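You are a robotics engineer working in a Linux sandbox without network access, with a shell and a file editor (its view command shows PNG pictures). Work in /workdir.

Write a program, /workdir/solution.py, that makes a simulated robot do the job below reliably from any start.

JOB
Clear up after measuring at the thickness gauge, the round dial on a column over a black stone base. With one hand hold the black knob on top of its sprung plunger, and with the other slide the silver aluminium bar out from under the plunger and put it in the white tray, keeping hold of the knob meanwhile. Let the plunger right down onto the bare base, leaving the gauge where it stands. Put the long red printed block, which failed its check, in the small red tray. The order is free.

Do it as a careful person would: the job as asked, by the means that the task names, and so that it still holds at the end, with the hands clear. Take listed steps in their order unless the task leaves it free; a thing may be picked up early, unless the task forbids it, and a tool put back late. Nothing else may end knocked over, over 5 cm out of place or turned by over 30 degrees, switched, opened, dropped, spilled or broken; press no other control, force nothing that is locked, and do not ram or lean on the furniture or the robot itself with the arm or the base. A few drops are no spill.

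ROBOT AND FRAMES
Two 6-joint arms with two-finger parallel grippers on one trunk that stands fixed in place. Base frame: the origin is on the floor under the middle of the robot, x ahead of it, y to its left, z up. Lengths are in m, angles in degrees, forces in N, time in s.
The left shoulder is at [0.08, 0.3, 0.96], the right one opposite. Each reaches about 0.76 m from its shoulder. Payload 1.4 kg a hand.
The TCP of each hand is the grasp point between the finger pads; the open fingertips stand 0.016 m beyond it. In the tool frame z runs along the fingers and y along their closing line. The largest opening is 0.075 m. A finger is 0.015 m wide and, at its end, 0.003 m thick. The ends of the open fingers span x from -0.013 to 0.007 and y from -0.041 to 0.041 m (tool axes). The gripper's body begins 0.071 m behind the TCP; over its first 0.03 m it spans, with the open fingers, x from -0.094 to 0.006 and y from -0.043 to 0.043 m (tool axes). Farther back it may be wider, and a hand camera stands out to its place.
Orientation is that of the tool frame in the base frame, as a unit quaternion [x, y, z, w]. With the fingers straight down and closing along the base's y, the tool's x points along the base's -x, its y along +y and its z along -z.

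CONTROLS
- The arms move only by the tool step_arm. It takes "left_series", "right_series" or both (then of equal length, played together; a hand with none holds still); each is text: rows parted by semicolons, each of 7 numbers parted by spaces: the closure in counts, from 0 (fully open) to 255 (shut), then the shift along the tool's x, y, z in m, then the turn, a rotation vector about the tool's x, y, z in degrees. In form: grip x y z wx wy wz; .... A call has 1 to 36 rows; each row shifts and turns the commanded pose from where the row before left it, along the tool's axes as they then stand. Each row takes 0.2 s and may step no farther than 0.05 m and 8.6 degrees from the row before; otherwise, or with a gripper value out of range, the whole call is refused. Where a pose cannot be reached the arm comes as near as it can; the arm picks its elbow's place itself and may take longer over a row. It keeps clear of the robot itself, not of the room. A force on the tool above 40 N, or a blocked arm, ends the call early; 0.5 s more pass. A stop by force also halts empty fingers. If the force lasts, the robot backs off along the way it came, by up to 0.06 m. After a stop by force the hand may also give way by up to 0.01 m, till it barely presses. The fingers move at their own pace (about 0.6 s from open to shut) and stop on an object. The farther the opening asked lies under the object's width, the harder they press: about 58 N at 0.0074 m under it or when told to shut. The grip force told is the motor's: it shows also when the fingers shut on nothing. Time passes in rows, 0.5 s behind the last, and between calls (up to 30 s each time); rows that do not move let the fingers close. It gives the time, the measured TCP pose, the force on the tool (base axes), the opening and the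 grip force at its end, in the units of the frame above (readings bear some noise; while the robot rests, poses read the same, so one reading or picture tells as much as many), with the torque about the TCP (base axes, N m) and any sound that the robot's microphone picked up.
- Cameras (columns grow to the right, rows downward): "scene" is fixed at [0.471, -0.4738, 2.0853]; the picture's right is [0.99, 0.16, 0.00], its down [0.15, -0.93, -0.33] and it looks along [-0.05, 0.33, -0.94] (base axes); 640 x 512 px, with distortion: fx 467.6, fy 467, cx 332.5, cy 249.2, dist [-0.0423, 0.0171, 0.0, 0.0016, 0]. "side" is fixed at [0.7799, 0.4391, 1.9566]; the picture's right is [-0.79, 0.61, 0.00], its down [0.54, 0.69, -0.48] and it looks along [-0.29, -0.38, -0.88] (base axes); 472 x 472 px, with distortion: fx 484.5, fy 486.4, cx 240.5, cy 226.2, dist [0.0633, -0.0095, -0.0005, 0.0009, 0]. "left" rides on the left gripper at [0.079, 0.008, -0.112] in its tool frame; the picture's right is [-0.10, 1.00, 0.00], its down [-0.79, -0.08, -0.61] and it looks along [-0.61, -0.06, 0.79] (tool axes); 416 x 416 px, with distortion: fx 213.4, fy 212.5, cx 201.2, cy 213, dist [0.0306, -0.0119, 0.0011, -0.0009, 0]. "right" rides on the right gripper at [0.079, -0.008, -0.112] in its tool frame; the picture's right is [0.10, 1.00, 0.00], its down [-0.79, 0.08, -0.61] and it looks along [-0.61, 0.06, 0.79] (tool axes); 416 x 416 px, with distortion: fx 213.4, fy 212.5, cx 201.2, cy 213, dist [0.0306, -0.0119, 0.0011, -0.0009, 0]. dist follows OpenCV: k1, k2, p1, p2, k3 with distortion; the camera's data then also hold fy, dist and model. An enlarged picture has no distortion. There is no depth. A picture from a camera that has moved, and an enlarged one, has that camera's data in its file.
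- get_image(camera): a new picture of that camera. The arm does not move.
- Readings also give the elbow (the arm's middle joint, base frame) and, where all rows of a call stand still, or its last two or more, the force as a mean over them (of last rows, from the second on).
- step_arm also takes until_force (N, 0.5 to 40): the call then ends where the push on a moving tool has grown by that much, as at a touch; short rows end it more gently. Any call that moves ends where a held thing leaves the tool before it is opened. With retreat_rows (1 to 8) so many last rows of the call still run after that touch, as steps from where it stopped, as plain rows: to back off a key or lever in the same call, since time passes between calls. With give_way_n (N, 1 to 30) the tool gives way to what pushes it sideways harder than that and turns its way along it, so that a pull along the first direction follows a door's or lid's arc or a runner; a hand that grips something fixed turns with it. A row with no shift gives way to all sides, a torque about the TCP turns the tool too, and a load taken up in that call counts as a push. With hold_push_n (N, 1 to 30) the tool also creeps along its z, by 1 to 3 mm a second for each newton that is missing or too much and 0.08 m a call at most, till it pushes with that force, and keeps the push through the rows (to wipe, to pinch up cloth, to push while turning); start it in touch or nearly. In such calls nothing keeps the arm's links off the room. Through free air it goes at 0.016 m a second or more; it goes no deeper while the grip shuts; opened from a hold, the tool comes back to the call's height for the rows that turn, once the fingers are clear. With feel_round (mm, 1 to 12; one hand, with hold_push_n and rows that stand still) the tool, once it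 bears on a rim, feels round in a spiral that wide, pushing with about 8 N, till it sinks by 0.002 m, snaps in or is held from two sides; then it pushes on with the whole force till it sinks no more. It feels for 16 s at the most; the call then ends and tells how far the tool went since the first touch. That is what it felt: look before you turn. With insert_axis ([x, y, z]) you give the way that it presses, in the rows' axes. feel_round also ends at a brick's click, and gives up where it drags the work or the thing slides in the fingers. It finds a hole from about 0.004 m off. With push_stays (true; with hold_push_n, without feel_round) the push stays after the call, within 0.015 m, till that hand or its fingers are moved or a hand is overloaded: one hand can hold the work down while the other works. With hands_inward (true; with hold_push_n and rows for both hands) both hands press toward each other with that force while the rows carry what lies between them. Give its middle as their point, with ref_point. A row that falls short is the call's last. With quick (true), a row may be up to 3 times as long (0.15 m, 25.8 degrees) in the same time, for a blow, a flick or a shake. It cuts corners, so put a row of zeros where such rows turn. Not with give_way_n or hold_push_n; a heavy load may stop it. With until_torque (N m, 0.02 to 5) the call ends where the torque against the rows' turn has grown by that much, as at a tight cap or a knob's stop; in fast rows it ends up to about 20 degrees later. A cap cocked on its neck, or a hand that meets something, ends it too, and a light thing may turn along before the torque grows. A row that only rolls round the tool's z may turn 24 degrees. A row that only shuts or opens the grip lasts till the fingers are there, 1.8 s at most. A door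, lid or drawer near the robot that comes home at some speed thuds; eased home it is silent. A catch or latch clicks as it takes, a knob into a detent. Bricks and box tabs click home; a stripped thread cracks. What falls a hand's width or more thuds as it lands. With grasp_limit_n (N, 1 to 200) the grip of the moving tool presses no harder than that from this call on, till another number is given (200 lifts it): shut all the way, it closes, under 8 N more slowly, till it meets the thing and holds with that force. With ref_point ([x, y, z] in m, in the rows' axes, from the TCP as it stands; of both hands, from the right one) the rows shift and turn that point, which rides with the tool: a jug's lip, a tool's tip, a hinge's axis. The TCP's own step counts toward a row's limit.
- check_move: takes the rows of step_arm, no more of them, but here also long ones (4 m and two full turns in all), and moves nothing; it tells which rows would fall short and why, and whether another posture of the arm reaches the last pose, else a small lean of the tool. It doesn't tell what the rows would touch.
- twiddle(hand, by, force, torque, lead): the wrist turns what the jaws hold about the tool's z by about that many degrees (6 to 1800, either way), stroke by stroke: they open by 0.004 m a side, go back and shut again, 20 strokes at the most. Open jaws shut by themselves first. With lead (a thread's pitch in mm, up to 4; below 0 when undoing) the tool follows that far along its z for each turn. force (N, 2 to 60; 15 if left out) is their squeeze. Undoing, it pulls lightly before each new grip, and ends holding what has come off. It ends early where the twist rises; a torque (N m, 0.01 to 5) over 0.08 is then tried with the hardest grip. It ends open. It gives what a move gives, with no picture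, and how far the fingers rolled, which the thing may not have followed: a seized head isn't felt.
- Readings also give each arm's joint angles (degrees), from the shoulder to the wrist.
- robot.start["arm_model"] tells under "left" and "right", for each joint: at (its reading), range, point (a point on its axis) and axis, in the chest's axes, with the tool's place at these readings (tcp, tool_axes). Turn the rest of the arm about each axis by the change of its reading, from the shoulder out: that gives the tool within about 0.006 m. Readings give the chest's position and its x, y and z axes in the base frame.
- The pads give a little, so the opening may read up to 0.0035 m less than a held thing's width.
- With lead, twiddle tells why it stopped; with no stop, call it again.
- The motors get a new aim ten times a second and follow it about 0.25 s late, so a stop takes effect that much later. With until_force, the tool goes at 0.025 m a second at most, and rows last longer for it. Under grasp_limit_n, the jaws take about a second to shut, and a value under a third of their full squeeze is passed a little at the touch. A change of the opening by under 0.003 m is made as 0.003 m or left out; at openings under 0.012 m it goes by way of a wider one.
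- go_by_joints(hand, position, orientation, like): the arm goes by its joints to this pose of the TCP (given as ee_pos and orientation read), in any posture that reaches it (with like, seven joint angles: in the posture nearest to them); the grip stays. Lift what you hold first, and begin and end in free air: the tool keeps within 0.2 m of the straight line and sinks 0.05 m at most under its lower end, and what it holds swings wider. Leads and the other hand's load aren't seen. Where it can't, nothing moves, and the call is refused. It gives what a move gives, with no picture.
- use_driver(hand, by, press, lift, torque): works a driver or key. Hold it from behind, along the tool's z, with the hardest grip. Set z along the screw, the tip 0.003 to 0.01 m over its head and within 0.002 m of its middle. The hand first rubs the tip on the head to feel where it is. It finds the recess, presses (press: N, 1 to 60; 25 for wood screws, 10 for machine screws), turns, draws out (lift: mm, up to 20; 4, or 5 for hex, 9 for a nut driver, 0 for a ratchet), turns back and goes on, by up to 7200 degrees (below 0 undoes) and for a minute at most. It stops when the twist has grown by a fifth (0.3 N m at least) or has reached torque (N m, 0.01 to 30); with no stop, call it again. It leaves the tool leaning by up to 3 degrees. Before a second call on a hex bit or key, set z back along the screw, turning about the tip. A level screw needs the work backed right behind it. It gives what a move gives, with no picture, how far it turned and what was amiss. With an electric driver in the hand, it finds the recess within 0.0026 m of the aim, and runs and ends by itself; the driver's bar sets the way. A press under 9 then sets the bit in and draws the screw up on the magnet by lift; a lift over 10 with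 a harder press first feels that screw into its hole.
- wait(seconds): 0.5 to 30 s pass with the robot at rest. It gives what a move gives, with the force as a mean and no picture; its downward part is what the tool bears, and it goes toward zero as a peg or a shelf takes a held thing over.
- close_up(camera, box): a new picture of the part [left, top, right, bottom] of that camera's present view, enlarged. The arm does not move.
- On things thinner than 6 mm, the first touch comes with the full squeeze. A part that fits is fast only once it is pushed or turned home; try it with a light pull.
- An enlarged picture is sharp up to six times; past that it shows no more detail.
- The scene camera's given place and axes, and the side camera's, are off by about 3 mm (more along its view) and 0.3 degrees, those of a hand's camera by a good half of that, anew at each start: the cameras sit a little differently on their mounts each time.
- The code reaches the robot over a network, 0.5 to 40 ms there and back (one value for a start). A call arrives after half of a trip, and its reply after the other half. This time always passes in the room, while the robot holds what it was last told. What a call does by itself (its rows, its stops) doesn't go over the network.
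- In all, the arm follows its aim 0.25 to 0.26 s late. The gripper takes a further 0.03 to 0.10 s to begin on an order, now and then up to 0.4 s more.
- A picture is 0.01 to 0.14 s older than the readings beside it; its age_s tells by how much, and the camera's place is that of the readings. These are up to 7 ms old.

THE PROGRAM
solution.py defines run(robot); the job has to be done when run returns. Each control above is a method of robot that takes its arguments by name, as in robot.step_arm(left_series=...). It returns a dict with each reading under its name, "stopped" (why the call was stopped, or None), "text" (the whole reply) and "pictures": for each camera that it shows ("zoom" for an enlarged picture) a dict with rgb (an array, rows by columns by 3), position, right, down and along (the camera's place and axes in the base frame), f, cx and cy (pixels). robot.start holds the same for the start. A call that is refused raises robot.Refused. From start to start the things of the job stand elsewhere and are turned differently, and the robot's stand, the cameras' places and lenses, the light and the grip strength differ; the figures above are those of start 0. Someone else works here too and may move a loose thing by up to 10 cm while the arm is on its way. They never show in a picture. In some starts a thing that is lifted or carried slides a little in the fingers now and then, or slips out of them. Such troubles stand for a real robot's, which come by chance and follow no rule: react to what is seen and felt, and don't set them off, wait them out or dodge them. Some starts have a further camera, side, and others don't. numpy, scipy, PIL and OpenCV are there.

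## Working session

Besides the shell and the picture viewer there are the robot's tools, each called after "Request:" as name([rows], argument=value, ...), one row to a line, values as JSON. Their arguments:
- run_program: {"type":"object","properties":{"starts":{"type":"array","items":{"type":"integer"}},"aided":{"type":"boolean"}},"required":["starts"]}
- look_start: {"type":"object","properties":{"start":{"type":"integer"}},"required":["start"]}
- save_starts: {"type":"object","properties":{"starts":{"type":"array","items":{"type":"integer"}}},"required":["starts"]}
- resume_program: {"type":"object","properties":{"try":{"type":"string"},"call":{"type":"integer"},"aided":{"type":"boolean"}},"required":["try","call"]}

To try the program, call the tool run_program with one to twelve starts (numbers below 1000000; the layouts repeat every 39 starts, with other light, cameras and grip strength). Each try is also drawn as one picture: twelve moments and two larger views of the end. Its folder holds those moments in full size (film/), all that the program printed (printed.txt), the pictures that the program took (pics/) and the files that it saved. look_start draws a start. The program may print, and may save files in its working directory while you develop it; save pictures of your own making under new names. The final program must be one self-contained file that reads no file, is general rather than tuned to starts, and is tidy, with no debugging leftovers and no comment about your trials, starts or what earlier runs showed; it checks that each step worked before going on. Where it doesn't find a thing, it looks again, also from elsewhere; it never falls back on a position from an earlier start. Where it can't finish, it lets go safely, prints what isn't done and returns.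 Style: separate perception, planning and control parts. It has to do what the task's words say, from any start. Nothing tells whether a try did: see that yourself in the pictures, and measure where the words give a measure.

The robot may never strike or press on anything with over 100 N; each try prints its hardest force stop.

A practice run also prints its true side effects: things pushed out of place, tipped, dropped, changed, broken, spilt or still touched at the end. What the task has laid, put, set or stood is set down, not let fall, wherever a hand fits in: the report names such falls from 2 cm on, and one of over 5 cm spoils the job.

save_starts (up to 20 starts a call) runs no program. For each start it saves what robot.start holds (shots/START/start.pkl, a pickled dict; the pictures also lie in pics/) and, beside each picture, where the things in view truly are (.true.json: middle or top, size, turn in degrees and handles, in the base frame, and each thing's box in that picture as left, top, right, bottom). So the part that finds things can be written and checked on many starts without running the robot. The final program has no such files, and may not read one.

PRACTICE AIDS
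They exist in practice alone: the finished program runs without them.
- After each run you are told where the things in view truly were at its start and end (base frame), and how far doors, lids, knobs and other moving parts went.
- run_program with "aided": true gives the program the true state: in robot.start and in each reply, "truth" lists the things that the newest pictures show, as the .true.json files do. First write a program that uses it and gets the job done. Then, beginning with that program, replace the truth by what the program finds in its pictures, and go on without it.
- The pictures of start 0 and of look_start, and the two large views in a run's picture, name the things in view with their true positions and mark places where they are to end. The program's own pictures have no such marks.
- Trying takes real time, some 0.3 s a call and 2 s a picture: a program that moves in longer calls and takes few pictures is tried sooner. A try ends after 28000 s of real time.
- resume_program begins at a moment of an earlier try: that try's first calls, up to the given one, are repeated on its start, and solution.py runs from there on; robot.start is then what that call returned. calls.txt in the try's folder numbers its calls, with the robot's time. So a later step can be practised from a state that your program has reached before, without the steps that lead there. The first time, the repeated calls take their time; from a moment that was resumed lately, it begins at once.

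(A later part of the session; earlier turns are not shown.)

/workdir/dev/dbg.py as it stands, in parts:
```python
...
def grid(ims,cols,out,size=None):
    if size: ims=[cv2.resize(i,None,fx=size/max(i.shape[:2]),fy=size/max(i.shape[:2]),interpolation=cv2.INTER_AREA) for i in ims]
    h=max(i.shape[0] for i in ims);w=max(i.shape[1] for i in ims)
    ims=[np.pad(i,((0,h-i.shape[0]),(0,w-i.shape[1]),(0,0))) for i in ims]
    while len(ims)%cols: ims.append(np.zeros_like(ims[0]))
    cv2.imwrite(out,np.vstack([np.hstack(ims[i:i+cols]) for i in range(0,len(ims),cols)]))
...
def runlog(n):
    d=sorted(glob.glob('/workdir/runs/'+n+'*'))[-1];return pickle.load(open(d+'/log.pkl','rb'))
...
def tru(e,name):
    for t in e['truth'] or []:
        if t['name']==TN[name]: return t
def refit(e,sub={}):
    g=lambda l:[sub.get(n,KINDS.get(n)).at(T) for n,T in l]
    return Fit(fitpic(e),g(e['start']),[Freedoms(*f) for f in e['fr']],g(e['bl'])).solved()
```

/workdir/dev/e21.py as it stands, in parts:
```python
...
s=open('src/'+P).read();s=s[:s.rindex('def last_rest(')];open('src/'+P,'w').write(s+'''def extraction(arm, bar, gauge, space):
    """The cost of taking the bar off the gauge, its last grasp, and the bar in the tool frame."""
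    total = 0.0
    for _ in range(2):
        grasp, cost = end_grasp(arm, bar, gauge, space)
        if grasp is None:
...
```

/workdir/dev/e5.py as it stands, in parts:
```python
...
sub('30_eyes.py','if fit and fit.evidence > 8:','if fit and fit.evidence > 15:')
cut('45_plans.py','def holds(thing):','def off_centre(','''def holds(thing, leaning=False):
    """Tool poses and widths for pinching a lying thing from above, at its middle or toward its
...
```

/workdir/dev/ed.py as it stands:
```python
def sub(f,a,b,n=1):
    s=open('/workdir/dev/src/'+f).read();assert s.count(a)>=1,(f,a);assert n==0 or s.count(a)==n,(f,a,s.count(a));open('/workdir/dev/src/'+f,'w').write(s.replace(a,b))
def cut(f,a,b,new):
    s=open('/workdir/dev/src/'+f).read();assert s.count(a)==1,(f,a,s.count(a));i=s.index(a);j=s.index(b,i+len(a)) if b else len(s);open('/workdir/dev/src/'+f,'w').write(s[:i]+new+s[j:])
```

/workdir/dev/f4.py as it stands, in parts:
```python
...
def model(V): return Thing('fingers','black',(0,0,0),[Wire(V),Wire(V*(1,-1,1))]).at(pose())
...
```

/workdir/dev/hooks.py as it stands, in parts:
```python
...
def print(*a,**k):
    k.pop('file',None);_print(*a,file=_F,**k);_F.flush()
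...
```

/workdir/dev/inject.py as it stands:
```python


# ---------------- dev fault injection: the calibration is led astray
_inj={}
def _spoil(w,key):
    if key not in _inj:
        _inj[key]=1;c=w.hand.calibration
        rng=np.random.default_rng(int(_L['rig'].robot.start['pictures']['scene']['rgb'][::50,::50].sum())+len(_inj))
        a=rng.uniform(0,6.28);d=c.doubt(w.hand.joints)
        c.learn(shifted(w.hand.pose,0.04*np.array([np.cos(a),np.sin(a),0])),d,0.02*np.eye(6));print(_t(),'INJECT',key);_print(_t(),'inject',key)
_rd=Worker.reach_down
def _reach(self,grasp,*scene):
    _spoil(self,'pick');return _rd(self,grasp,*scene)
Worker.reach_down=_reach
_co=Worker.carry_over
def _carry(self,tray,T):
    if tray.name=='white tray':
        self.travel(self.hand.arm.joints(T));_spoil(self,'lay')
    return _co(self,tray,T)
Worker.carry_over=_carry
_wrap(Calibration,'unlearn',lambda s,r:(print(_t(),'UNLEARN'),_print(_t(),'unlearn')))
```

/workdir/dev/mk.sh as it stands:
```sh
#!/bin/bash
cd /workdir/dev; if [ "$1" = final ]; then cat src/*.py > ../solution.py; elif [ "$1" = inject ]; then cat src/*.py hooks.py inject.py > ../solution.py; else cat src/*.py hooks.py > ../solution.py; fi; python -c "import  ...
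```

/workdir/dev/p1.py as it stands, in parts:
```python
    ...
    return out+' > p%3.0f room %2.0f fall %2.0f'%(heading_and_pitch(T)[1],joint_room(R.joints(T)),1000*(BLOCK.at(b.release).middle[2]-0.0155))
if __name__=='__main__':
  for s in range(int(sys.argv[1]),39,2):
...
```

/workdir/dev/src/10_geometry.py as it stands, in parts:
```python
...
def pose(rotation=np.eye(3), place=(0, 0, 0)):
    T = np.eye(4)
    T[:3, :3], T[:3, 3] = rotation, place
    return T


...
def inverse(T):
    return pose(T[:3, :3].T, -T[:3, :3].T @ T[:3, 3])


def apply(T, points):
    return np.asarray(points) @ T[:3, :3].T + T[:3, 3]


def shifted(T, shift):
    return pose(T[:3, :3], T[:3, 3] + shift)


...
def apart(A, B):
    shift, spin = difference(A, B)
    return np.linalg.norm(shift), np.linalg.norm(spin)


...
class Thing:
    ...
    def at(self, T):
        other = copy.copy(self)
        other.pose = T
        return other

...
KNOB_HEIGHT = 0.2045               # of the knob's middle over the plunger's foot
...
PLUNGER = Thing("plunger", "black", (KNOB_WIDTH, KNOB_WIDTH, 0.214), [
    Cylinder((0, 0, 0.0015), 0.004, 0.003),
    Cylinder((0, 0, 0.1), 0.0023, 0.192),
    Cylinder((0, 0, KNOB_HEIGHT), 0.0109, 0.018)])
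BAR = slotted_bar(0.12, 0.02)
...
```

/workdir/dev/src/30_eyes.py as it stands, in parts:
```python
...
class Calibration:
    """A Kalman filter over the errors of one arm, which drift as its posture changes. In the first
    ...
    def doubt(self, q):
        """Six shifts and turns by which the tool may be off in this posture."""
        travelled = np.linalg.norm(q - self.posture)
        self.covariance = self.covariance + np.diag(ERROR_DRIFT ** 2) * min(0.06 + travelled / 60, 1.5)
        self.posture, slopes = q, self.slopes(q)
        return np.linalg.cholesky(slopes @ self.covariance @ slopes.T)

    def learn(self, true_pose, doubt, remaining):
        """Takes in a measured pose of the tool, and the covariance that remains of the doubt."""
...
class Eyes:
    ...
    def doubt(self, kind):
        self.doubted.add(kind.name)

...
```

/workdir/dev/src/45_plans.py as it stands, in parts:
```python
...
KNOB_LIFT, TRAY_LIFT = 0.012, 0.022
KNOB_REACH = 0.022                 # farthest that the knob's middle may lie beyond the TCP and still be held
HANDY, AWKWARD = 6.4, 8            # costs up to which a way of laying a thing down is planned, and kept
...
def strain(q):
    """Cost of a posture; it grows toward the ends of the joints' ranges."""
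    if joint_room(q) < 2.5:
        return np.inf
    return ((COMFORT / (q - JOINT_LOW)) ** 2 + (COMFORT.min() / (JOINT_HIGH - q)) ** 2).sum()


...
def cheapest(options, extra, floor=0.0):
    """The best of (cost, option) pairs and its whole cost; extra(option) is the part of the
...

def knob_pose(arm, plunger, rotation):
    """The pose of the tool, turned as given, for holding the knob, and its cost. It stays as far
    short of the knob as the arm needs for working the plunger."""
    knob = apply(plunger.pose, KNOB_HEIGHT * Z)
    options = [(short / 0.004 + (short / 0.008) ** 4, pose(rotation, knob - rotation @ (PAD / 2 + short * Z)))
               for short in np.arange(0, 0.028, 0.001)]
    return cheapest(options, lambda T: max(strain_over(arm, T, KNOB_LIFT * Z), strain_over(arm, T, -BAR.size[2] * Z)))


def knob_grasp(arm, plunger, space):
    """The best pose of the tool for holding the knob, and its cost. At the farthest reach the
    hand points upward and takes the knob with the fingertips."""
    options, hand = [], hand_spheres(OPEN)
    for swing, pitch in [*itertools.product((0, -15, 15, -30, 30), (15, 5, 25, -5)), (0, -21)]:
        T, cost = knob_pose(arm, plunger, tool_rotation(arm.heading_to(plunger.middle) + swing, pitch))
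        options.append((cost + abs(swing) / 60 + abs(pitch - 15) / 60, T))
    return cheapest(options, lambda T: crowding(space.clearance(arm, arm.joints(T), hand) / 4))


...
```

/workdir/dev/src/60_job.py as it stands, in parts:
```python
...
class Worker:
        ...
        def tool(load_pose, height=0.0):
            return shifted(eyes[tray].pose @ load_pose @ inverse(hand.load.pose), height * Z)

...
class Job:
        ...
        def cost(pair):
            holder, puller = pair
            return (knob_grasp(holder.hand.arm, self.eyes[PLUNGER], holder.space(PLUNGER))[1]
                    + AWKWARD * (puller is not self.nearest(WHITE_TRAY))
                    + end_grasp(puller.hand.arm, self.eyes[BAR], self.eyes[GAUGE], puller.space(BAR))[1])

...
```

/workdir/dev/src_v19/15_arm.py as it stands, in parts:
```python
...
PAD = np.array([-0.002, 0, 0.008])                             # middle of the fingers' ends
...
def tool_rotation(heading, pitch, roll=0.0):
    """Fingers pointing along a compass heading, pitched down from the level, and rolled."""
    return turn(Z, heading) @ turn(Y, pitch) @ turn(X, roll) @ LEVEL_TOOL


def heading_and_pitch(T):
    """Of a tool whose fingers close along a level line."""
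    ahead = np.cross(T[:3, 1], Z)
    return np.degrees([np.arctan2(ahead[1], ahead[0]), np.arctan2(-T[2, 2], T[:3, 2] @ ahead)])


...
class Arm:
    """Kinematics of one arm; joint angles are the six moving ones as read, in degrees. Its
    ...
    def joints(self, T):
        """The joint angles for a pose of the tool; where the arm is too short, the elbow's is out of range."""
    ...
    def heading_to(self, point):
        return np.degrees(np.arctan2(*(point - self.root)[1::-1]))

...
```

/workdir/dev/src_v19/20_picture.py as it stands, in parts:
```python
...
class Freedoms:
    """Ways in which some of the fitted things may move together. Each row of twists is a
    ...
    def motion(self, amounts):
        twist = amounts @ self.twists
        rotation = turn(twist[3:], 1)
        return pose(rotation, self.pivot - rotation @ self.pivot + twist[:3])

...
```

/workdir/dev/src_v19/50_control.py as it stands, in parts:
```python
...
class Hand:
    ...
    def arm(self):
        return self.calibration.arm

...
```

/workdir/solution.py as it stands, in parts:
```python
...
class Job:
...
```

```bash
cd /workdir/runs; awk '$1>120' 033_start634/log.txt | cut -c1-190 | head -190
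```

```text
 132.1    creep r 2 len 15 off [2.3 1.2] F [0.1, 0.6, 1.7]
 133.2    open r ['20.0'] 20.3 0.0
 133.2 rise_from r white tray
 135.1    creep r 2 len 12 off [0.7 0.9] F [-1.5, -0.1, -3.0]
 135.1 depart r 
 136.4   look#28 r white tray 1 [0.87] [275] corr [ 1.  -0.2 -2. ] [ 0.5 -0.5 -0.1] own [-0.   0.2  0.1]
 136.4 park r 
 141.4 hold_knob l 
 141.4 choose_grip l 
 142.6    open l [] 75.0 0.0
 142.6 view l gauge,plunger,bar
 147.0   mount left 0.86 [0.2 0.3 0.5]
 147.0   look#30 l gauge,plunger,bar 3 [0.63 0.65 0.84] [253  81 217] corr [  6.    0.7 -12.8] [1.3 1.6 0.3] own [ 0.1 -0.  -0.4  0.4 -0.1  0.2 -0.1]
 150.5   look#31 l gauge,plunger 2 [0.83 0.69] [193 122] corr [ 0.3 -0.2  0.9] [ 0.4 -0.8 -0.4] own [ 0.1  0.   0.  -0. ]
 154.6   look#32 l gauge,plunger 2 [0.7  0.73] [218 155] corr [-1.1  2.1 -2.2] [-0.5 -0.4  0.6] own [ 0.5  0.3 -0.3 -0.4]
 154.6 align l gauge,plunger
 162.6    settle l 8 [ 1.  -1.2  4.4] -> [ 3.2 -1.7 -0.6] 2.1
 162.6   look#33 l gauge,plunger 2 [0.83 0.75] [171 156] corr [-0.3 -1.2  0.2] [ 0.   0.  -0.4] own [0.1 0.  0.3 0.1]
 169.7    settle l 7 [ 3.5 -0.3 -0.7] -> [ 1.4 -1.   0.7] 0.7
 169.7   look#34 l gauge,plunger 2 [0.83 0.74] [175 156] corr [-1.4 -1.   0.6] [-0.1  0.  -0.3] own [-0.1  0.4  0.3 -0. ]
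 175.7    settle l 6 [ 3.2  0.2 -0. ] -> [ 0.2 -1.5  0.4] 1.0
 175.7   look#35 l gauge,plunger 2 [0.84 0.7 ] [176 157] corr [-0.5 -0.3  0.1] [-0.   0.1 -0.1] own [-0.1  0.2  0.1  0. ]
 175.7 SETBACK the fingertips do not get round the knob
 175.7 recover l 
 175.7 recover r 
 175.7 park r 
 177.0 locate r white tray
 177.0   examine#36 scene white tray 0.84 [ 0.495 -0.566  0.88 ] -49 [0.84]
 177.0   examine#37 side white tray 0.87 [ 0.489 -0.558  0.88 ] -49 [0.87]
 177.0 locate l gauge
 177.0   examine#38 side gauge 0.76 [ 0.536 -0.35   0.975] -45 [0.76 0.76 0.78]
 177.0 spheres_at_knob l 
 177.0 choose_grip l 
 177.0    plan end_grasp w20 o40 hp[ 0. 28.] x-48 c1.1
 177.0    plan end_grasp w20 o40 hp[ 0. 38.] x-16 c0.5
 177.0 hold_knob l 
 177.0 choose_grip l 
 182.7    open l [] 75.0 0.1
 182.7 view l gauge,plunger,bar
 185.5   look#39 l gauge,plunger,bar 3 [0.67 0.68 0.9 ] [257  93 231] corr [ 0.6  0.3 -1.1] [0.3 0.6 0.2] own [-0.4  0.1 -0.7  0.2 -0.2  0.1 -0.1]
 188.8   look#40 l gauge,plunger 2 [0.85 0.71] [177 118] corr [2.2 1.4 2.2] [ 0.  -0.5  0.2] own [ 0.2 -0.1 -0.   0.1]
 192.9   look#41 l gauge,plunger 2 [0.85 0.73] [175 155] corr [-0.2  0.5 -0. ] [-0.1  0.1 -0.1] own [ 0.1  0.  -0.1  0.1]
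 192.9 align l gauge,plunger
 194.2    settle l 1 [-2.  -0.8 -1.7] -> [-0.8  0.5 -1.5] 1.0
 194.2   look#42 l gauge,plunger 2 [0.84 0.66] [179 155] corr [ 0.3 -0.  -1.3] [ 0.1  0.  -0.1] own [ 0.1 -0.1 -0.   0.1]
 199.3    grip l (20,) 19.6 16.3
 199.3 trace r bar
 199.3 reach_for_bar r 
 199.3    plan end_grasp w20 o40 hp[ 0. 28.] x-48 c1.1
 202.7    open r [] 74.6 0.1
 202.7 view r gauge,bar,plunger
 206.5   look#43 r gauge,bar,plunger 2 [0.77 0.69 0.38] [375  66  75] corr [-2.2 -1.  -0.5] [-0.8  0.  -0.1] own [-0.2  0.7 -0.6 -0.2  0.3 -0.   0.3]
 206.5    plan end_grasp w20 o40 hp[ 0. 28.] x-48 c1.1
 210.7    open r ['40.0'] 39.7 0.0
 212.3 close_in r 
 212.3   look#44 r gauge,bar,plunger 3 [0.65 0.69 0.56] [388  34  53] corr [ 0.2 -1.6  0.6] [-0.2  0.3 -0.2] own [-0.2 -0.   0.   0.  -0.1  0.2  0. ]
 212.3    plan end_grasp w20 o40 hp[ 0. 30.] x-48 c1.0
 212.3 align r gauge,bar,plunger
 220.3    creep r 6 len 35 off [1.4 1.7 1.4 1.1 1.6 0.7] F [-3.3, 2.1, -0.7]
 220.3   look#45 r gauge,bar,plunger 3 [0.6  0.79 0.83] [367  31  38] corr [-0.2 -0.  -0.2] [-0.1  0.1 -0. ] own [ 0.1  0.  -0.  -0.   0.  -0.   0. ]
 220.3 move_plunger l 
 225.6    settle l 2 [-0.3  0.7  3.8] -> [-0.3  0.8 -0.1] 0.4
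 225.6    creep l 4 len 12 off [0.1 0.7 0.7 0.8] F [-6.0, 9.0, -1.5]
 225.6 slide_bar_out r 
 225.6 take_end r 
 225.6 take r bar
 227.5    grip r (40,) 19.4 37.0
 227.5    load 0.92/13 [-0. -0.  0.] 0.0
 227.5   look#46 r gauge,plunger 2 [0.72 0.78] [316  39] corr [-0.2  0.5  0. ] [0.1 0.1 0.1] own [-0.3 -0.  -0.4 -0.3]
 235.3    creep r 8 len 48 off [0.6 0.1 1.2 1.2 0.6 0.9 1.  0.5] F [2.8, -1.1, -1.2]
 235.3 let_go r 
 236.5    open r ['40.0'] 40.4 0.0
 236.5 close_in r 
 236.5   look#47 r gauge,bar,plunger 3 [0.61 0.81 0.52] [361  34  57] corr [ 0.   1.  -0.5] [0.  0.  0.1] own [ 0.   0.1 -0.3  0.5 -0.  -0.3  0.1]
 236.5    plan end_grasp w20 o40 hp[ 0. 38.] x-16 c0.5
 236.5 align r gauge,bar,plunger
 242.1    creep r 5 len 31 off [1.6 1.2 0.8 1.9 0.7] F [-3.9, 0.3, -1.1]
 242.1   look#48 r gauge,bar,plunger 3 [0.61 0.73 0.57] [291  62  46] corr [-0.5 -2.1  0.9] [ 0.1 -0.4 -0. ] own [ 0.3  0.3  0.3 -0.3  0.3  0.3 -0.1]
 244.3    settle r 2 [ 2.1  2.8 -0.6] -> [ 0.   0.2 -1. ] 0.7
 244.3   look#49 r gauge,bar,plunger 3 [0.64 0.73 0.55] [301  64  46] corr [-0.1 -0.1  0. ] [ 0.1 -0.  -0. ] own [-0.   0.3  0.1 -0.9  0.   0.1  0. ]
 244.3 take_end r 
 244.3 take r bar
 246.7    grip r (40,) 19.3 36.1
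 246.7    load 0.69/38 0.73/41 [ 0.1 -0.2  0.3] 0.4
 246.7   look#50 r gauge,plunger 2 [0.69 0.59] [322  48] corr [-0.   0.  -0.1] [-0.   0.1  0. ] own [-0.1 -0.1 -0.1 -0.1]
 253.2    creep r 6 len 34 off [0.3 0.9 1.4 0.6 1.3 1.8] F [0.3, -0.3, -2.3]
 253.2 depart r 
 254.9 put r bar,white tray
 254.9 locate r white tray
 254.9   examine#51 side white tray 0.87 [ 0.489 -0.558  0.88 ] -49 [0.87]
 254.9 lay r white tray
 254.9 carry_over r white tray
 259.6    load 0.56/59 0.57/57 [ 0.1 -0.   0.8] 0.7
 259.6   look#52 r white tray 1 [0.57] [407] corr [ 1.4  3.3 -0.6] [0.2 0.1 0.4] own [-0.2 -0.4 -0. ]
 259.6 align r white tray
 262.6    creep r 2 len 10 off [0.9 0.9] F [3.1, -2.2, 1.8]
 262.6    load 0.64/64 0.66/63 [-0.2 -0.1 -0.7] 0.7
 262.6   look#53 r white tray 1 [0.53] [463] corr [-0.6 -0.7 -0.1] [-0.2  0.  -0. ] own [ 0.1  0.1 -0. ]
 262.6 descend r 
 264.6    creep r 1 len 8 off [2.3] F [0.7, -0.2, 2.7]
 265.5    creep r 1 len 9 off [0.9] F [0.4, -0.6, 2.1]
 266.4    creep r 1 len 6 off [0.6] F [-1.2, 0.2, 3.3]
 267.3    creep r 1 len 6 off [1.1] F [-0.1, -1.0, 0.7]
 268.3    creep r 1 len 6 off [1.1] F [0.3, 0.7, 2.4]
 269.2    creep r 1 len 7 off [0.7] F [-2.8, 2.4, 1.6]
 270.1    creep r 1 len 5 off [0.4] F [0.3, -0.9, 2.1]
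 270.1 let_go r 
 271.3    open r ['25.0'] 25.3 0.0
 271.3 rise_from r white tray
 273.1    creep r 2 len 12 off [0.9 2.3] F [3.7, -3.5, -2.0]
 273.1 depart r 
 274.8   look#54 r white tray 1 [0.62] [440] corr [ 0.6 -0.4 -0.2] [-0.1 -0.4 -0. ] own [0.2 0.1 0.3]
 274.8   round#55 0.021 True 0.88/252 [ 0.495 -0.567  0.874] tilt 0
 274.8 park r 
 278.3 lower_plunger l 
 278.3 move_plunger l 
 283.2   !! stopped in row 2 (left hand): the held thing left the tool; the commanded pose is now the measured one ['stopped: stopped in row 2 (left hand): the held thing left the tool; the 
 283.2 SETBACK the left arm was stopped: stopped in row 2 (left hand): the held thing left the tool; the commanded pose is now the measured one
 283.2 recover l 
 283.2 leave_knob l 
 284.5    open l [] 75.0 0.1
 284.5 depart l 
 288.4 recover r 
 288.4 hold_knob l 
 288.4 choose_grip l 
 289.6    open l [] 75.0 0.0
 289.6 view l gauge,plunger
 292.4   look#56 l gauge,plunger 2 [0.66 0.76] [291  96] corr [-2.   2.3 -0.7] [ 0.2  0.1 -0.2] own [ 0.   0.3 -0.4  0.2]
 295.4   look#57 l gauge,plunger 2 [0.74 0.78] [231 102] corr [-0.1  2.9  0.3] [-0.7 -0.4  0.3] own [ 0.2  0.1 -0.3 -0. ]
 300.0   look#58 l gauge,plunger 2 [0.73 0.8 ] [243 126] corr [-0.4  0.9  0.2] [-0.6 -0.3  0. ] own [ 0.4  0.1 -0.1  0. ]
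 300.0 align l gauge,plunger
 302.2    settle l 2 [-0.6 -2.3  1.3] -> [ 1.1 -1.   0.5] 0.9
 302.2   look#59 l gauge,plunger 2 [0.75 0.78] [241 127] corr [ 0.1  0.1 -0.2] [-0.2 -0.1  0.1] own [ 0.2 -0.   0.  -0. ]
 302.2 SETBACK the fingertips do not get round the knob
 302.2 recover l 
 302.2 recover r 
Not done: lowering the plunger, because the fingertips do not get round the knob.
 302.2 stand_down l 
 302.2 stand_down r 
 302.2 park l 
 330.2 park r 
 331.2 locate r white tray
 331.2   examine#60 scene white tray 0.85 [ 0.495 -0.566  0.88 ] -49 [0.85]
 331.2   examine#61 side white tray 0.88 [ 0.489 -0.558  0.88 ] -49 [0.88]
 331.2 move_tray r white tray
 336.3    open r [] 74.6 0.0
 336.3 view r white tray
 338.5   look#62 r white tray 1 [0.74] [469] corr [ 0.7 -1.  -0.2] [ 0. -0. -0.] own [-0.2  0.3 -0.1]
 338.5 reach_down r white tray
 341.1    open r ['28.0'] 28.6 0.0
 342.9   look#63 r white tray 1 [0.76] [268] corr [-1.3  1.3  1.2] [ 0.3 -0.1  0.1] own [ 0.3 -0.1 -0.3]
 342.9 align r white tray
 345.0    creep r 2 len 9 off [0.9 0.8] F [-0.6, -0.7, 2.6]
 345.0   look#64 r white tray 1 [0.75] [264] corr [ 0.1  0.4 -0.2] [0.1 0.1 0. ] own [-0.1 -0.1  0. ]
 345.0 descend r 
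 346.2    creep r 1 len 6 off [1.4] F [0.7, 0.5, 2.5]
 347.1    creep r 1 len 6 off [0.6] F [-0.6, 1.0, 1.8]
 348.0    creep r 1 len 5 off [0.8] F [-0.8, 0.2, 0.5]
 349.0    creep r 1 len 7 off [1.2] F [0.9, 0.6, 1.9]
 349.0 take r white tray
 351.2    grip r (40,) 2.2 34.4
 351.2 lift_tray_to r 
 367.8    settle r 1 [ 0.1  0.8 -2.2] -> [-0.1  0.7 -1.8] 0.9
 367.8    creep r 4 len 15 off [2.4 1.1 1.2 1.1] F [5.3, 0.9, 0.7]
 369.7    open r ['20.0'] 20.2 0.0
 369.7 rise_from r white tray
 371.6    creep r 2 len 12 off [1.6 1.7] F [-0.8, 0.6, -3.0]
 371.6 depart r 
 373.1   look#65 r white tray 1 [0.77] [236] corr [-1.  -0.1 -3.3] [-0.6  0.4 -0.1] own [-0.  -0.1  0.3]
 373.1 park r 
 383.0 park l 
 383.9 park r 
real 1337 s, cpu 123
```

```bash
cd /workdir/dev; export OMP_NUM_THREADS=1; PYTHONPATH=.:$PYTHONPATH python - <<'E'
from dbg import *
for n in ('033_start634','033_start556'):
    L=runlog(n);print(n)
    for k,e in enumerate(L['fits']):
        if e['t']<135: continue
        g=tru(e,'gauge');p=tru(e,'plunger')
        if p and e['cam']=='left':
            T,Tr,q,o=e['hands']['left']
            P=dict(e['end']).get('plunger')
            # knob in tool frame as seen by fit
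            kn=apply(inverse(T)@P,KNOB_HEIGHT*Z) if P is not None else None
            print(k,e['t'],g and np.round(g['centre'],4),np.round(p['centre'],4),'%.4f'%p['now'],'knob in tool',np.round(1000*kn,1),'q',np.round(q,1))
E
sed -n '/^GAUGE/,/^BAR/p' src/10_geometry.py; grep -n "KNOB" src/10_geometry.py
```

```text
033_start634
GAUGE = Thing("gauge", "black", (0.16, 0.11, 0.23), [
    Box((-0.08, 0.08), (-0.055, 0.055), (0, STONE)),
    Cylinder((0.056, 0, 0.135), 0.009, 0.19),                             # column
    Box((-0.021, 0.07), (-0.013, 0.013), (0.152, 0.1715)),                # arm
    Box((0.014, 0.046), (-0.011, 0.011), (0.17, 0.184), False),           # power switch
    Cylinder((-0.034, 0, 0.16), 0.0382, 0.026, turn(Y, 90)),              # dial
    Box((-0.0478, -0.047), (-0.0265, 0.0265), (0.16, 0.182)),             # display
    Box((-0.053, -0.047), (-0.009, 0.009), (0.137, 0.149), False)])       # zero button
PLUNGER = Thing("plunger", "black", (KNOB_WIDTH, KNOB_WIDTH, 0.214), [
    Cylinder((0, 0, 0.0015), 0.004, 0.003),
    Cylinder((0, 0, 0.1), 0.0023, 0.192),
    Cylinder((0, 0, KNOB_HEIGHT), 0.0109, 0.018)])
BAR = slotted_bar(0.12, 0.02)
351:KNOB_HEIGHT = 0.2045               # of the knob's middle over the plunger's foot
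352:KNOB_WIDTH = 0.022
361:PLUNGER = Thing("plunger", "black", (KNOB_WIDTH, KNOB_WIDTH, 0.214), [
364:    Cylinder((0, 0, KNOB_HEIGHT), 0.0109, 0.018)])Traceback (most recent call last):
  File "<stdin>", line 12, in <module>
TypeError: unsupported operand type(s) for *: 'int' and 'NoneType'
```

```bash
cd /workdir/dev; export OMP_NUM_THREADS=1; PYTHONPATH=.:$PYTHONPATH python - <<'E'
from dbg import *
L=runlog('033_start634')
grid([cv2.imread('/workdir/runs/033_start634/fit%03d.jpg'%k) for k in (33,35,42,56,58,59)],3,'/workdir/view/a.png',420)
E
```

```text
(no output)
```

View /workdir/view/a.png

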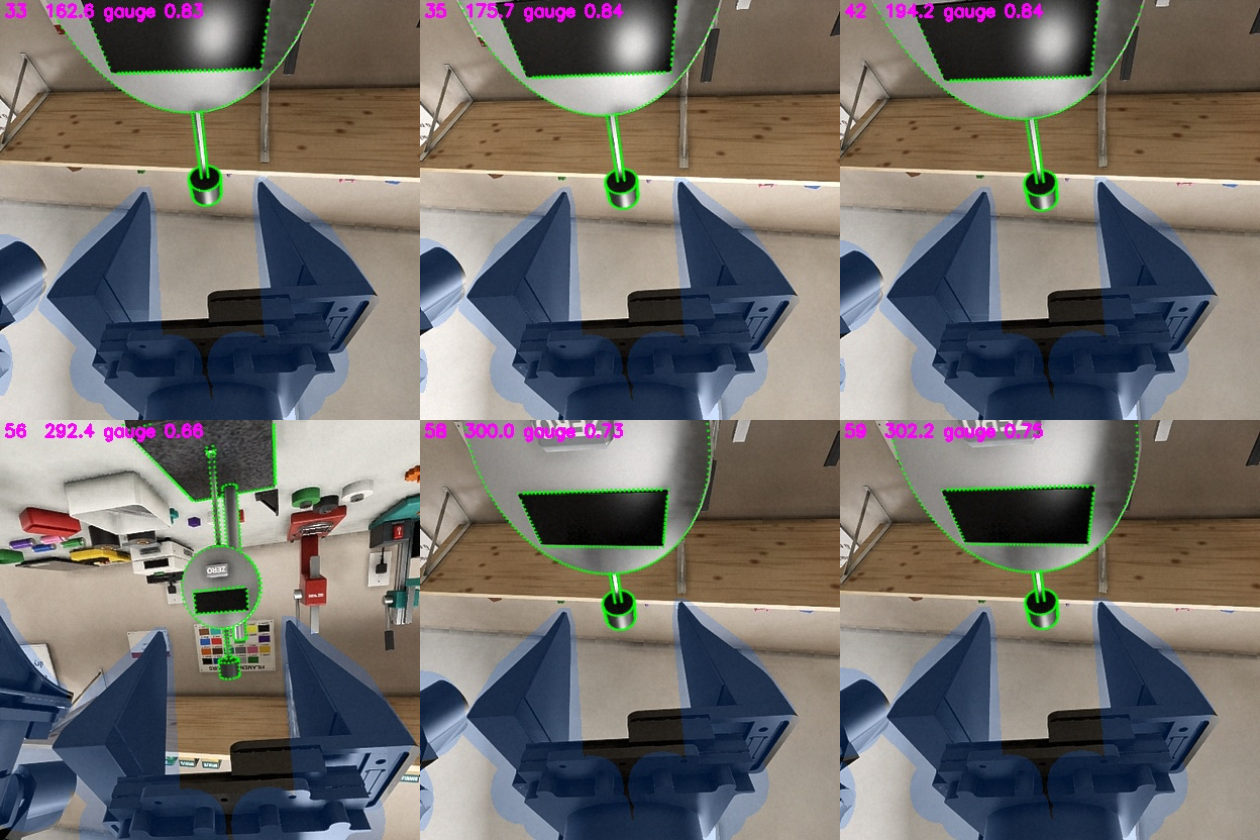

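```bash
cd /workdir/dev; export OMP_NUM_THREADS=1; PYTHONPATH=.:$PYTHONPATH python - <<'E'
from dbg import *
for n in ('033_start634','033_start556'):
    L=runlog(n);print(n)
    for k,e in enumerate(L['fits']):
        if e['t']<130: continue
        g=tru(e,'gauge');p=tru(e,'plunger')
        P=dict(e['end']).get('plunger')
        if p and P is not None:
            T,Tr,q,o=e['hands']['left']
            kn=apply(inverse(T)@P,KNOB_HEIGHT*Z)
            print(k,e['t'],e['cam'],np.round(p['centre'],4),'%.4f'%p['now'],*(['knob in tool',np.round(1000*kn,1),'q',np.round(q,1),np.round(heading_and_pitch(T))] if e['cam']=='left' and kn[2]<0.04 else []))
    for f in L['follow']:
        if f[0]=='left' and (n[-3:]=='634' and (220<f[1]<226 or 278<f[1]<284)):
            print('%.1f'%f[1],np.round(f[3],1),np.round(Arm('left').tool(f[3])[:3,3],4),np.round(f[5],1),f[8])
E
```

```text
033_start634
30 147.0 left [ 0.514 -0.33   1.087] 0.0195
31 150.5 left [ 0.514 -0.33   1.087] 0.0195
32 154.6 left [ 0.514 -0.33   1.087] 0.0195 knob in tool [-4.1  0.1 25.1] q [ 54.8  66.2  35.6 -34.8  90.9  -0.4] [-54. -21.]
33 162.6 left [ 0.514 -0.33   1.087] 0.0195 knob in tool [ 1.   2.8 23.8] q [ 54.9  65.6  36.3 -35.5  90.8   0.2] [-54. -22.]
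34 169.7 left [ 0.514 -0.33   1.087] 0.0195 knob in tool [-0.2  2.9 23.6] q [ 54.7  65.4  35.9 -33.7  90.7   0.2] [-54. -21.]
35 175.7 left [ 0.514 -0.33   1.087] 0.0195 knob in tool [-0.8  0.1 23.4] q [ 54.4  65.4  35.4 -32.6  90.8  -0.2] [-54. -21.]
38 177.0 side [ 0.514 -0.33   1.087] 0.0195
39 185.5 left [ 0.514 -0.33   1.087] 0.0195
40 188.8 left [ 0.514 -0.33   1.087] 0.0195
41 192.9 left [ 0.514 -0.33   1.087] 0.0195 knob in tool [ 0.6 -2.1 20.9] q [ 54.7  66.4  34.3 -33.3  91.1   0. ] [-54. -21.]
42 194.2 left [ 0.514 -0.33   1.087] 0.0195 knob in tool [-1.3 -0.6 21. ] q [ 54.8  66.5  33.9 -32.8  91.1   0. ] [-54. -21.]
43 206.5 right [ 0.514 -0.33   1.087] 0.0195
44 212.3 right [ 0.514 -0.33   1.087] 0.0195
45 220.3 right [ 0.514 -0.33   1.087] 0.0195
46 227.5 right [ 0.514 -0.331  1.098] 0.0311
47 236.5 right [ 0.514 -0.331  1.099] 0.0313
48 242.1 right [ 0.514 -0.331  1.099] 0.0314
49 244.3 right [ 0.514 -0.331  1.099] 0.0314
50 246.7 right [ 0.514 -0.332  1.099] 0.0315
56 292.4 left [ 0.516 -0.335  1.067] -0.0000
57 295.4 left [ 0.516 -0.335  1.067] -0.0000
58 300.0 left [ 0.516 -0.335  1.067] -0.0000 knob in tool [-1.2 -1.9 22.8] q [ 54.9  70.   31.1 -33.5  91.3   0.1] [-54. -21.]
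59 302.2 left [ 0.516 -0.335  1.067] -0.0000 knob in tool [-1.   0.1 22.7] q [ 55.   70.   30.9 -33.3  91.4   0. ] [-54. -22.]
221.9 [ 54.8  66.7  32.7 -31.7  91.2   0.3] [ 0.4965 -0.3135  1.134 ] [ 0.1 -0.2  0.5 -0.3 -0.2  0.1] [-8.8, 13.9, -2.2]
223.2 [ 54.8  67.4  30.3 -30.1  91.    0.3] [ 0.4968 -0.314   1.1387] [ 0.1 -0.5  0.7 -0.3 -0.1  0.1] [-2.7, 5.4, -1.1]
224.1 [ 54.8  67.4  30.5 -30.4  91.1   0.3] [ 0.4966 -0.314   1.1387] [ 0.1 -0.6  0.4 -0.2 -0.2  0.1] [-2.1, 3.0, 0.1]
225.6 [ 54.8  67.9  28.9 -29.6  91.1   0.4] [ 0.4967 -0.314   1.1426] [ 0.1 -1.   1.4 -0.9 -0.2  0.1] [-6.0, 9.0, -1.5]
280.4 [ 54.8  67.   33.2 -32.   90.9   0.4] [ 0.4965 -0.315   1.1276] [ 0.1 -0.6 -0.1 -0.5 -0.1  0.1] [7.0, -11.2, -0.8]
281.5 [ 54.8  66.9  34.3 -33.   91.    0.4] [ 0.4967 -0.315   1.1234] [ 0.1 -0.9  0.3 -1.4 -0.1  0.1] [1.4, -1.3, -1.7]
033_start556
32 154.9 left [ 0.514 -0.33   1.087] 0.0195
33 158.4 left [ 0.514 -0.33   1.087] 0.0195
34 162.9 left [ 0.514 -0.33   1.087] 0.0195 knob in tool [-2.  -0.1 23.2] q [ 54.9  65.8  36.7 -35.7  91.3  -0.3] [-54. -21.]
35 162.9 left [ 0.514 -0.33   1.087] 0.0195 knob in tool [-2.4 -0.2 23.5] q [ 54.9  65.8  36.7 -35.7  91.3  -0.3] [-54. -21.]
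38 164.7 side [ 0.514 -0.33   1.087] 0.0195
39 173.5 left [ 0.514 -0.33   1.087] 0.0195
40 176.5 left [ 0.514 -0.33   1.087] 0.0195
41 180.8 left [ 0.514 -0.33   1.087] 0.0195 knob in tool [-0.5 -1.7 23.2] q [ 54.6  65.5  36.3 -34.6  91.1   0.3] [-54. -21.]
42 182.2 left [ 0.514 -0.33   1.087] 0.0195 knob in tool [-0.9 -1.3 23.3] q [ 54.7  65.7  36.2 -34.5  91.2   0.3] [-54. -21.]
43 184.4 left [ 0.514 -0.33   1.087] 0.0195 knob in tool [-2.   0.  22.3] q [ 54.7  66.3  35.  -33.9  90.9   0.4] [-55. -21.]
46 185.7 side [ 0.514 -0.33   1.087] 0.0195
47 194.5 left [ 0.514 -0.33   1.087] 0.0195
48 197.6 left [ 0.514 -0.33   1.087] 0.0195
49 201.9 left [ 0.514 -0.33   1.087] 0.0195 knob in tool [-1.1 -2.2 23.2] q [ 54.7  65.7  36.2 -34.9  91.5   0.2] [-54. -21.]
50 205.2 left [ 0.514 -0.33   1.087] 0.0195 knob in tool [-3.3 -0.9 22.9] q [ 54.8  66.3  35.  -33.8  91.4   0.2] [-54. -21.]
51 207.5 left [ 0.514 -0.33   1.087] 0.0195 knob in tool [-2.7 -0.4 22.3] q [ 54.8  66.4  34.8 -33.9  91.3   0.2] [-54. -21.]
54 208.8 side [ 0.514 -0.33   1.087] 0.0195
55 217.9 left [ 0.514 -0.33   1.087] 0.0195
56 221.1 left [ 0.514 -0.33   1.087] 0.0195
57 225.4 left [ 0.514 -0.33   1.087] 0.0195 knob in tool [-0.6  0.  22.2] q [ 54.9  66.2  34.7 -33.4  91.5   0.3] [-54. -21.]
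58 225.4 left [ 0.514 -0.33   1.087] 0.0195 knob in tool [-0.3  0.3 22.3] q [ 54.9  66.2  34.7 -33.4  91.5   0.3] [-54. -21.]
61 227.2 side [ 0.514 -0.33   1.087] 0.0195
62 236.3 left [ 0.514 -0.33   1.087] 0.0195
63 239.4 left [ 0.514 -0.33   1.087] 0.0195
64 243.7 left [ 0.514 -0.33   1.087] 0.0195 knob in tool [-2.2 -1.  24.4] q [ 54.8  65.5  36.9 -35.1  91.3   0.4] [-54. -21.]
65 245.1 left [ 0.514 -0.33   1.087] 0.0195 knob in tool [-1.5  0.1 23.2] q [ 54.9  65.7  36.  -34.5  91.3   0.4] [-54. -21.]
68 246.4 side [ 0.514 -0.33   1.087] 0.0195
69 255.1 left [ 0.514 -0.33   1.087] 0.0195
70 258.3 left [ 0.514 -0.33   1.087] 0.0195
71 262.6 left [ 0.514 -0.33   1.087] 0.0195 knob in tool [-2.  -0.3 22.3] q [ 54.8  66.2  35.2 -34.1  91.3   0.3] [-54. -21.]
72 262.6 left [ 0.514 -0.33   1.087] 0.0195 knob in tool [-2.  -0.3 22.3] q [ 54.8  66.2  35.2 -34.1  91.3   0.3] [-54. -21.]
75 264.3 side [ 0.514 -0.33   1.087] 0.0195
76 273.1 left [ 0.514 -0.33   1.087] 0.0195
77 276.2 left [ 0.514 -0.33   1.087] 0.0195
78 280.5 left [ 0.514 -0.33   1.087] 0.0195 knob in tool [-1.8 -2.2 22.8] q [ 54.8  65.9  35.8 -34.3  91.8   0.3] [-54. -21.]
79 283.6 left [ 0.514 -0.33   1.087] 0.0195 knob in tool [-2.4 -0.9 22.1] q [ 54.8  66.3  35.  -34.   91.4   0.2] [-54. -21.]
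82 284.9 side [ 0.514 -0.33   1.087] 0.0195
83 293.5 left [ 0.514 -0.33   1.087] 0.0195
84 296.6 left [ 0.514 -0.33   1.087] 0.0195
85 300.9 left [ 0.514 -0.33   1.087] 0.0195 knob in tool [-1.2  0.  22.1] q [ 54.9  66.4  34.7 -33.9  91.4   0.2] [-54. -21.]
86 300.9 left [ 0.514 -0.33   1.087] 0.0195 knob in tool [-1.4  0.  22.2] q [ 54.9  66.4  34.7 -33.9  91.4   0.2] [-54. -21.]
89 302.6 side [ 0.514 -0.33   1.087] 0.0195
90 311.4 left [ 0.514 -0.33   1.087] 0.0195
91 314.4 left [ 0.514 -0.33   1.087] 0.0195
92 318.8 left [ 0.514 -0.33   1.087] 0.0195 knob in tool [-0.9  0.  21.9] q [ 54.9  66.3  34.9 -34.1  91.6   0.2] [-54. -21.]
93 318.8 left [ 0.514 -0.33   1.087] 0.0195 knob in tool [-1.  -0.  21.8] q [ 54.9  66.3  34.9 -34.1  91.6   0.2] [-54. -21.]
96 331.5 scene [ 0.515 -0.336  1.087] 0.0195
97 331.5 side [ 0.515 -0.336  1.087] 0.0195
98 341.1 left [ 0.515 -0.336  1.087] 0.0195
99 344.1 left [ 0.515 -0.336  1.087] 0.0195
100 348.4 left [ 0.515 -0.336  1.087] 0.0195 knob in tool [-0.1  2.6 25.7] q [ 55.2  67.4  33.1 -33.6  92.    0. ] [-54. -22.]
101 351.6 left [ 0.515 -0.336  1.087] 0.0195 knob in tool [-2.6  1.5 25.4] q [ 55.1  68.   31.7 -32.2  92.1   0.1] [-54. -21.]
102 352.9 left [ 0.515 -0.336  1.087] 0.0195 knob in tool [-1.   0.3 24.9] q [ 55.   68.2  31.2 -31.9  92.1   0. ] [-54. -21.]
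```

```bash
cd /workdir/dev; export OMP_NUM_THREADS=1; cat > /tmp/kn.py <<'E'
from dbg import *
def replay(n,side,upto):
    L=runlog(n);cal=None
    for k,e in enumerate(L['fits'][:upto+1]):
        T,Tr,q,o=e['hands'][side]
        if cal is None: cal=Calibration(side,q)
        if e['cam']==side and e['fr'] and e['start'][0][0]!='fingers' and k<upto:
            d=cal.doubt(q);nxt=L['fits'][k+1]['hands'][side]
            f=refit(e);err=Freedoms(*e['fr'][-1]).motion(f.amounts[-6:])
            cal.learn(inverse(err)@T,d,np.linalg.inv(f.certainty)[-6:,-6:])
    return cal,L['fits'][upto]
if __name__=='__main__':
  for n,k in(('033_start634',42),('033_start556',43)):
    cal,e=replay(n,'left',k);arm=cal.arm;T,Tr,q,o=e['hands']['left']
    print(np.round(arm.errors,4),apart(arm.tool(q),T))
    P=PLUNGER.at(dict(e['end'])['plunger']);print('knob',apply(P.pose,KNOB_HEIGHT*Z))
    for pitch in(-15,-21,-25):
      rot=tool_rotation(arm.heading_to(P.middle),pitch)
      for short in(0.008,0.011,0.014,0.017,0.02):
        G=pose(rot,apply(P.pose,KNOB_HEIGHT*Z)-rot@(PAD/2+short*Z))
        print(pitch,short,[np.round(m.joints(shifted(G,h*Z))[2],1) for m in(arm,Arm('left')) for h in(-0.02,0,0.012)])
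      print(knob_pose(arm,P,rot)[1],apply(inverse(knob_pose(arm,P,rot)[0])@P.pose,KNOB_HEIGHT*Z))
E
PYTHONPATH=.:$PYTHONPATH python /tmp/kn.py | sed 's/np.float64//g'
```

```text
[-0.4811  0.7818 -0.0149  0.888  -0.8479  0.1249  0.0051 -0.0024 -0.0005  0.2549 -0.2752 -0.0377] ((3.299246375859682e-06), (0.00033771383706870933))
knob [ 0.5171 -0.3317  1.1263]
-15 0.008 [(21.6), (12.0), (10.4), (12.3), (10.0), (8.5)]
-15 0.011 [(28.4), (13.3), (11.8), (13.6), (11.4), (9.8)]
-15 0.014 [(32.9), (23.9), (13.1), (25.5), (12.7), (11.2)]
-15 0.017 [(36.6), (29.7), (22.6), (30.8), (19.4), (12.5)]
-15 0.02 [(39.7), (34.0), (29.0), (34.8), (27.3), (17.1)]
57.20153350800639 [-0.001  0.     0.025]
-21 0.008 [(26.6), (13.4), (12.1), (13.1), (11.3), (10.0)]
-21 0.011 [(31.6), (24.0), (13.4), (22.3), (12.6), (11.3)]
-21 0.014 [(35.4), (29.8), (24.3), (28.7), (18.0), (12.7)]
-21 0.017 [(38.6), (34.0), (30.0), (33.1), (26.8), (19.0)]
-21 0.02 [(41.5), (37.4), (34.1), (36.7), (31.7), (27.2)]
33.56313200098703 [-0.001  0.     0.022]
-25 0.008 [(24.6), (13.2), (12.1), (12.6), (11.1), (10.0)]
-25 0.011 [(30.0), (23.1), (13.4), (17.2), (12.4), (11.3)]
-25 0.014 [(34.0), (29.1), (24.3), (26.4), (13.7), (12.6)]
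-25 0.017 [(37.4), (33.4), (29.9), (31.2), (25.4), (17.8)]
-25 0.02 [(40.3), (36.8), (34.0), (35.0), (30.6), (26.6)]
34.299576371393826 [-0.001  0.     0.022]
[-0.6206  0.6283  0.044   1.0271 -0.965  -0.0722  0.006  -0.0029 -0.0009  0.2914 -0.3165 -0.0035] ((3.921692850842578e-06), (0.0004535939891020331))
knob [ 0.5202 -0.3309  1.126 ]
-15 0.008 [(20.5), (11.8), (10.2), (11.8), (9.5), (8.0)]
-15 0.011 [(27.8), (13.1), (11.6), (13.1), (10.9), (9.3)]
-15 0.014 [(32.5), (23.0), (12.9), (22.7), (12.2), (10.7)]
-15 0.017 [(36.2), (29.2), (21.6), (29.0), (13.5), (12.0)]
-15 0.02 [(39.4), (33.5), (28.4), (33.4), (25.1), (13.4)]
67.58035960941814 [-0.001 -0.     0.026]
-21 0.008 [(26.0), (13.2), (11.9), (12.6), (10.8), (9.5)]
-21 0.011 [(31.1), (23.2), (13.2), (17.6), (12.1), (10.8)]
-21 0.014 [(35.0), (29.2), (23.5), (26.6), (13.4), (12.2)]
-21 0.017 [(38.3), (33.5), (29.5), (31.5), (24.3), (13.5)]
-21 0.02 [(41.2), (37.1), (33.7), (35.4), (30.0), (24.8)]
40.358364653748694 [-0.001 -0.     0.023]
-25 0.008 [(23.9), (13.1), (12.0), (12.1), (10.5), (9.5)]
-25 0.011 [(29.6), (22.3), (13.3), (13.3), (11.8), (10.8)]
-25 0.014 [(33.7), (28.6), (23.6), (23.7), (13.1), (12.1)]
-25 0.017 [(37.1), (33.0), (29.4), (29.4), (22.6), (13.4)]
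-25 0.02 [(40.0), (36.5), (33.6), (33.6), (28.8), (24.1)]
41.450927524157464 [-0.001 -0.     0.023]
```

```bash
cd /workdir/dev; export OMP_NUM_THREADS=1; cat > /tmp/e.py <<'E'
from ed import *
cut('45_plans.py','def knob_pose(','def knob_grasp(','''def knob_pose(arm, plunger, rotation):
    """The pose of the tool, turned as given, for holding the knob, and its cost. It stays as far
    short of the knob as the arm needs for working the plunger; at worst the links are stretched out."""
    knob = apply(plunger.pose, KNOB_HEIGHT * Z)
    options = [(short / 0.004 + (short / 0.008) ** 4, pose(rotation, knob - rotation @ (PAD / 2 + short * Z)))
               for short in np.arange(0, KNOB_REACH, 0.001)]

    def effort(T):
        places = [shifted(T, rise * Z) for rise in (-BAR.size[2], 0, KNOB_LIFT)]
        motors, links = (max(strain(model.joints(place)) for place in places) for model in (arm, Arm(arm.side)))
        return max(motors, min(links, AWKWARD))

    return cheapest(options, effort)


''')
sub('45_plans.py','KNOB_REACH = 0.022 ','KNOB_REACH = 0.0205')
sub('45_plans.py','np.arange(0, KNOB_REACH, 0.001)','np.arange(0, 0.028, 0.001)')
E
PYTHONPATH=.:$PYTHONPATH python /tmp/e.py; grep -n "KNOB_REACH" src/*; PYTHONPATH=.:$PYTHONPATH python /tmp/kn.py | grep -v "^-"; cat /tmp/k.py; grep -n "" /workdir/runs/033_start634/calls.txt | sed -n '95,112p' | cut -c1-150
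```

```text
src/45_plans.py:8:KNOB_REACH = 0.0205                # farthest that the knob's middle may lie beyond the TCP and still be held
src/60_job.py:360:        if apply(inverse(hand.pose) @ eyes[PLUNGER].pose, KNOB_HEIGHT * Z)[2] > KNOB_REACH:
[-0.4811  0.7818 -0.0149  0.888  -0.8479  0.1249  0.0051 -0.0024 -0.0005  0.2549 -0.2752 -0.0377] (np.float64(3.299246375859682e-06), np.float64(0.00033771383706870933))
knob [ 0.5171 -0.3317  1.1263]
32.08200704135142 [-0.001  0.     0.02 ]
18.222900390625 [-0.001  0.     0.017]
18.222900390625 [-0.001  0.     0.017]
[-0.6206  0.6283  0.044   1.0271 -0.965  -0.0722  0.006  -0.0029 -0.0009  0.2914 -0.3165 -0.0035] (np.float64(3.921692850842578e-06), np.float64(0.0004535939891020331))
knob [ 0.5202 -0.3309  1.126 ]
32.640869140625 [-0.001  0.     0.021]
18.222900390625 [-0.001  0.     0.017]
18.222900390625 [-0.001 -0.     0.017]
from dbg import *
old={};exec(''.join(open(f).read() for f in sorted(glob.glob('/workdir/dev/src_v18/*.py'))),old)
for s in range(39):
    o=true_things(shot_truth(s));g=o['gauge'];bench=g.pose@pose(place=-GAUGE.size[0]/2*X);o.pop('block')
    S=Space([t for n,t in o.items() if n!='plunger'],bench);row=[]
    for side in('left','right'):
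        A=Arm(side);t=time.time();T,c=knob_grasp(A,o['plunger'],S);dt=time.time()-t;G,c0=old['knob_grasp'](A,o['plunger'],S)
        f=lambda T,c:'-' if T is None else '%.1f hp%s z%.0f'%(c,heading_and_pitch(T).round(),1e3*apply(inverse(T)@o['plunger'].pose,KNOB_HEIGHT*Z)[2])
        a,b=f(T,c),f(None if G is None else o['plunger'].pose@G,c0)
        if a!=b: row.append(f'{side}: {a} | was {b} ({dt:.1f}s)')
    if row: print(s,*row,sep='   ')
95:95 162.6 s step_arm
96:96 162.6 s close_up
97:97 163.9 s step_arm
98:98 164.8 s step_arm
99:99 165.7 s step_arm
100:100 166.8 s step_arm
101:101 167.7 s step_arm
102:102 168.6 s step_arm
103:103 169.7 s step_arm
104:104 169.7 s close_up
105:105 171.0 s step_arm
106:106 171.9 s step_arm
107:107 172.8 s step_arm
108:108 173.8 s step_arm
109:109 174.8 s step_arm
110:110 175.7 s step_arm
111:111 175.7 s close_up
112:112 177.0 s step_arm
```

```bash
cd /workdir/dev; export OMP_NUM_THREADS=1; PYTHONPATH=.:$PYTHONPATH python /tmp/k.py; grep -n "" /workdir/runs/033_start556/calls.txt | sed -n '70,90p' | cut -c1-60; grep -n "hold_knob\|park" /workdir/runs/033_start556/log.txt | head -5;  grep -n "" /workdir/runs/033_start634/calls.txt | sed -n '76,84p' | cut -c1-60
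cat > resume.py <<'E'

_run2=run
class _Rs:
    def __init__(s,r):
        s._r=r;s.start=dict(r.start);P=dict(s.start.get('pictures',{}))
        for c in('scene','side','left','right'):
            if c not in P:
                try: P.update(r.get_image(camera=c)['pictures'])
                except Exception as e: _print('no',c,e)
        s.start['pictures']=P
    def __getattr__(s,n): return getattr(s._r,n)
Job.clear_block=lambda self:None
def run(robot): _run2(_Rs(robot))
E
./mk.sh; cat resume.py >> ../solution.py
```

```text
4   left: 113.1 hp[-52. -21.] z29 | was - (0.1s)
10   left: 19.6 hp[-54. -21.] z19 | was - (0.1s)
30   left: 4.5 hp[-47. -21.] z11 | was - (0.1s)
32   left: 113.1 hp[-52. -21.] z29 | was - (0.1s)
70:70 116.1 s step_arm
71:71 117.0 s step_arm
72:72 117.9 s step_arm
73:73 118.9 s step_arm
74:74 119.8 s step_arm
75:75 122.1 s step_arm
76:76 133.4 s step_arm
77:77 137.2 s step_arm
78:78 138.1 s step_arm
79:79 139.1 s step_arm
80:80 140.0 s step_arm
81:81 141.1 s step_arm
82:82 142.1 s step_arm
83:83 143.0 s step_arm
84:84 144.3 s step_arm
85:85 144.3 s close_up
86:86 146.7 s step_arm
87:87 149.3 s step_arm
88:88 150.5 s step_arm
89:89 154.9 s step_arm
90:90 154.9 s close_up
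2:   4.3 park r 
67:  54.7 park r 
118: 144.3 park r 
119: 149.3 hold_knob l 
132: 162.9 park r 
76:76 136.4 s step_arm
77:77 136.4 s close_up
78:78 138.8 s step_arm
79:79 141.4 s step_arm
80:80 142.6 s step_arm
81:81 147.0 s step_arm
82:82 147.0 s close_up
83:83 147.2 s close_up
84:84 150.5 s step_arm
2763 ../solution.py
```

```bash
cd /workdir/dev; export OMP_NUM_THREADS=1; sed -i 's/np.arange(0, 0.028, 0.001)/np.arange(0, KNOB_REACH, 0.001)/' src/45_plans.py; ./mk.sh; cat resume.py >> ../solution.py
```

```text
2763 ../solution.py
```

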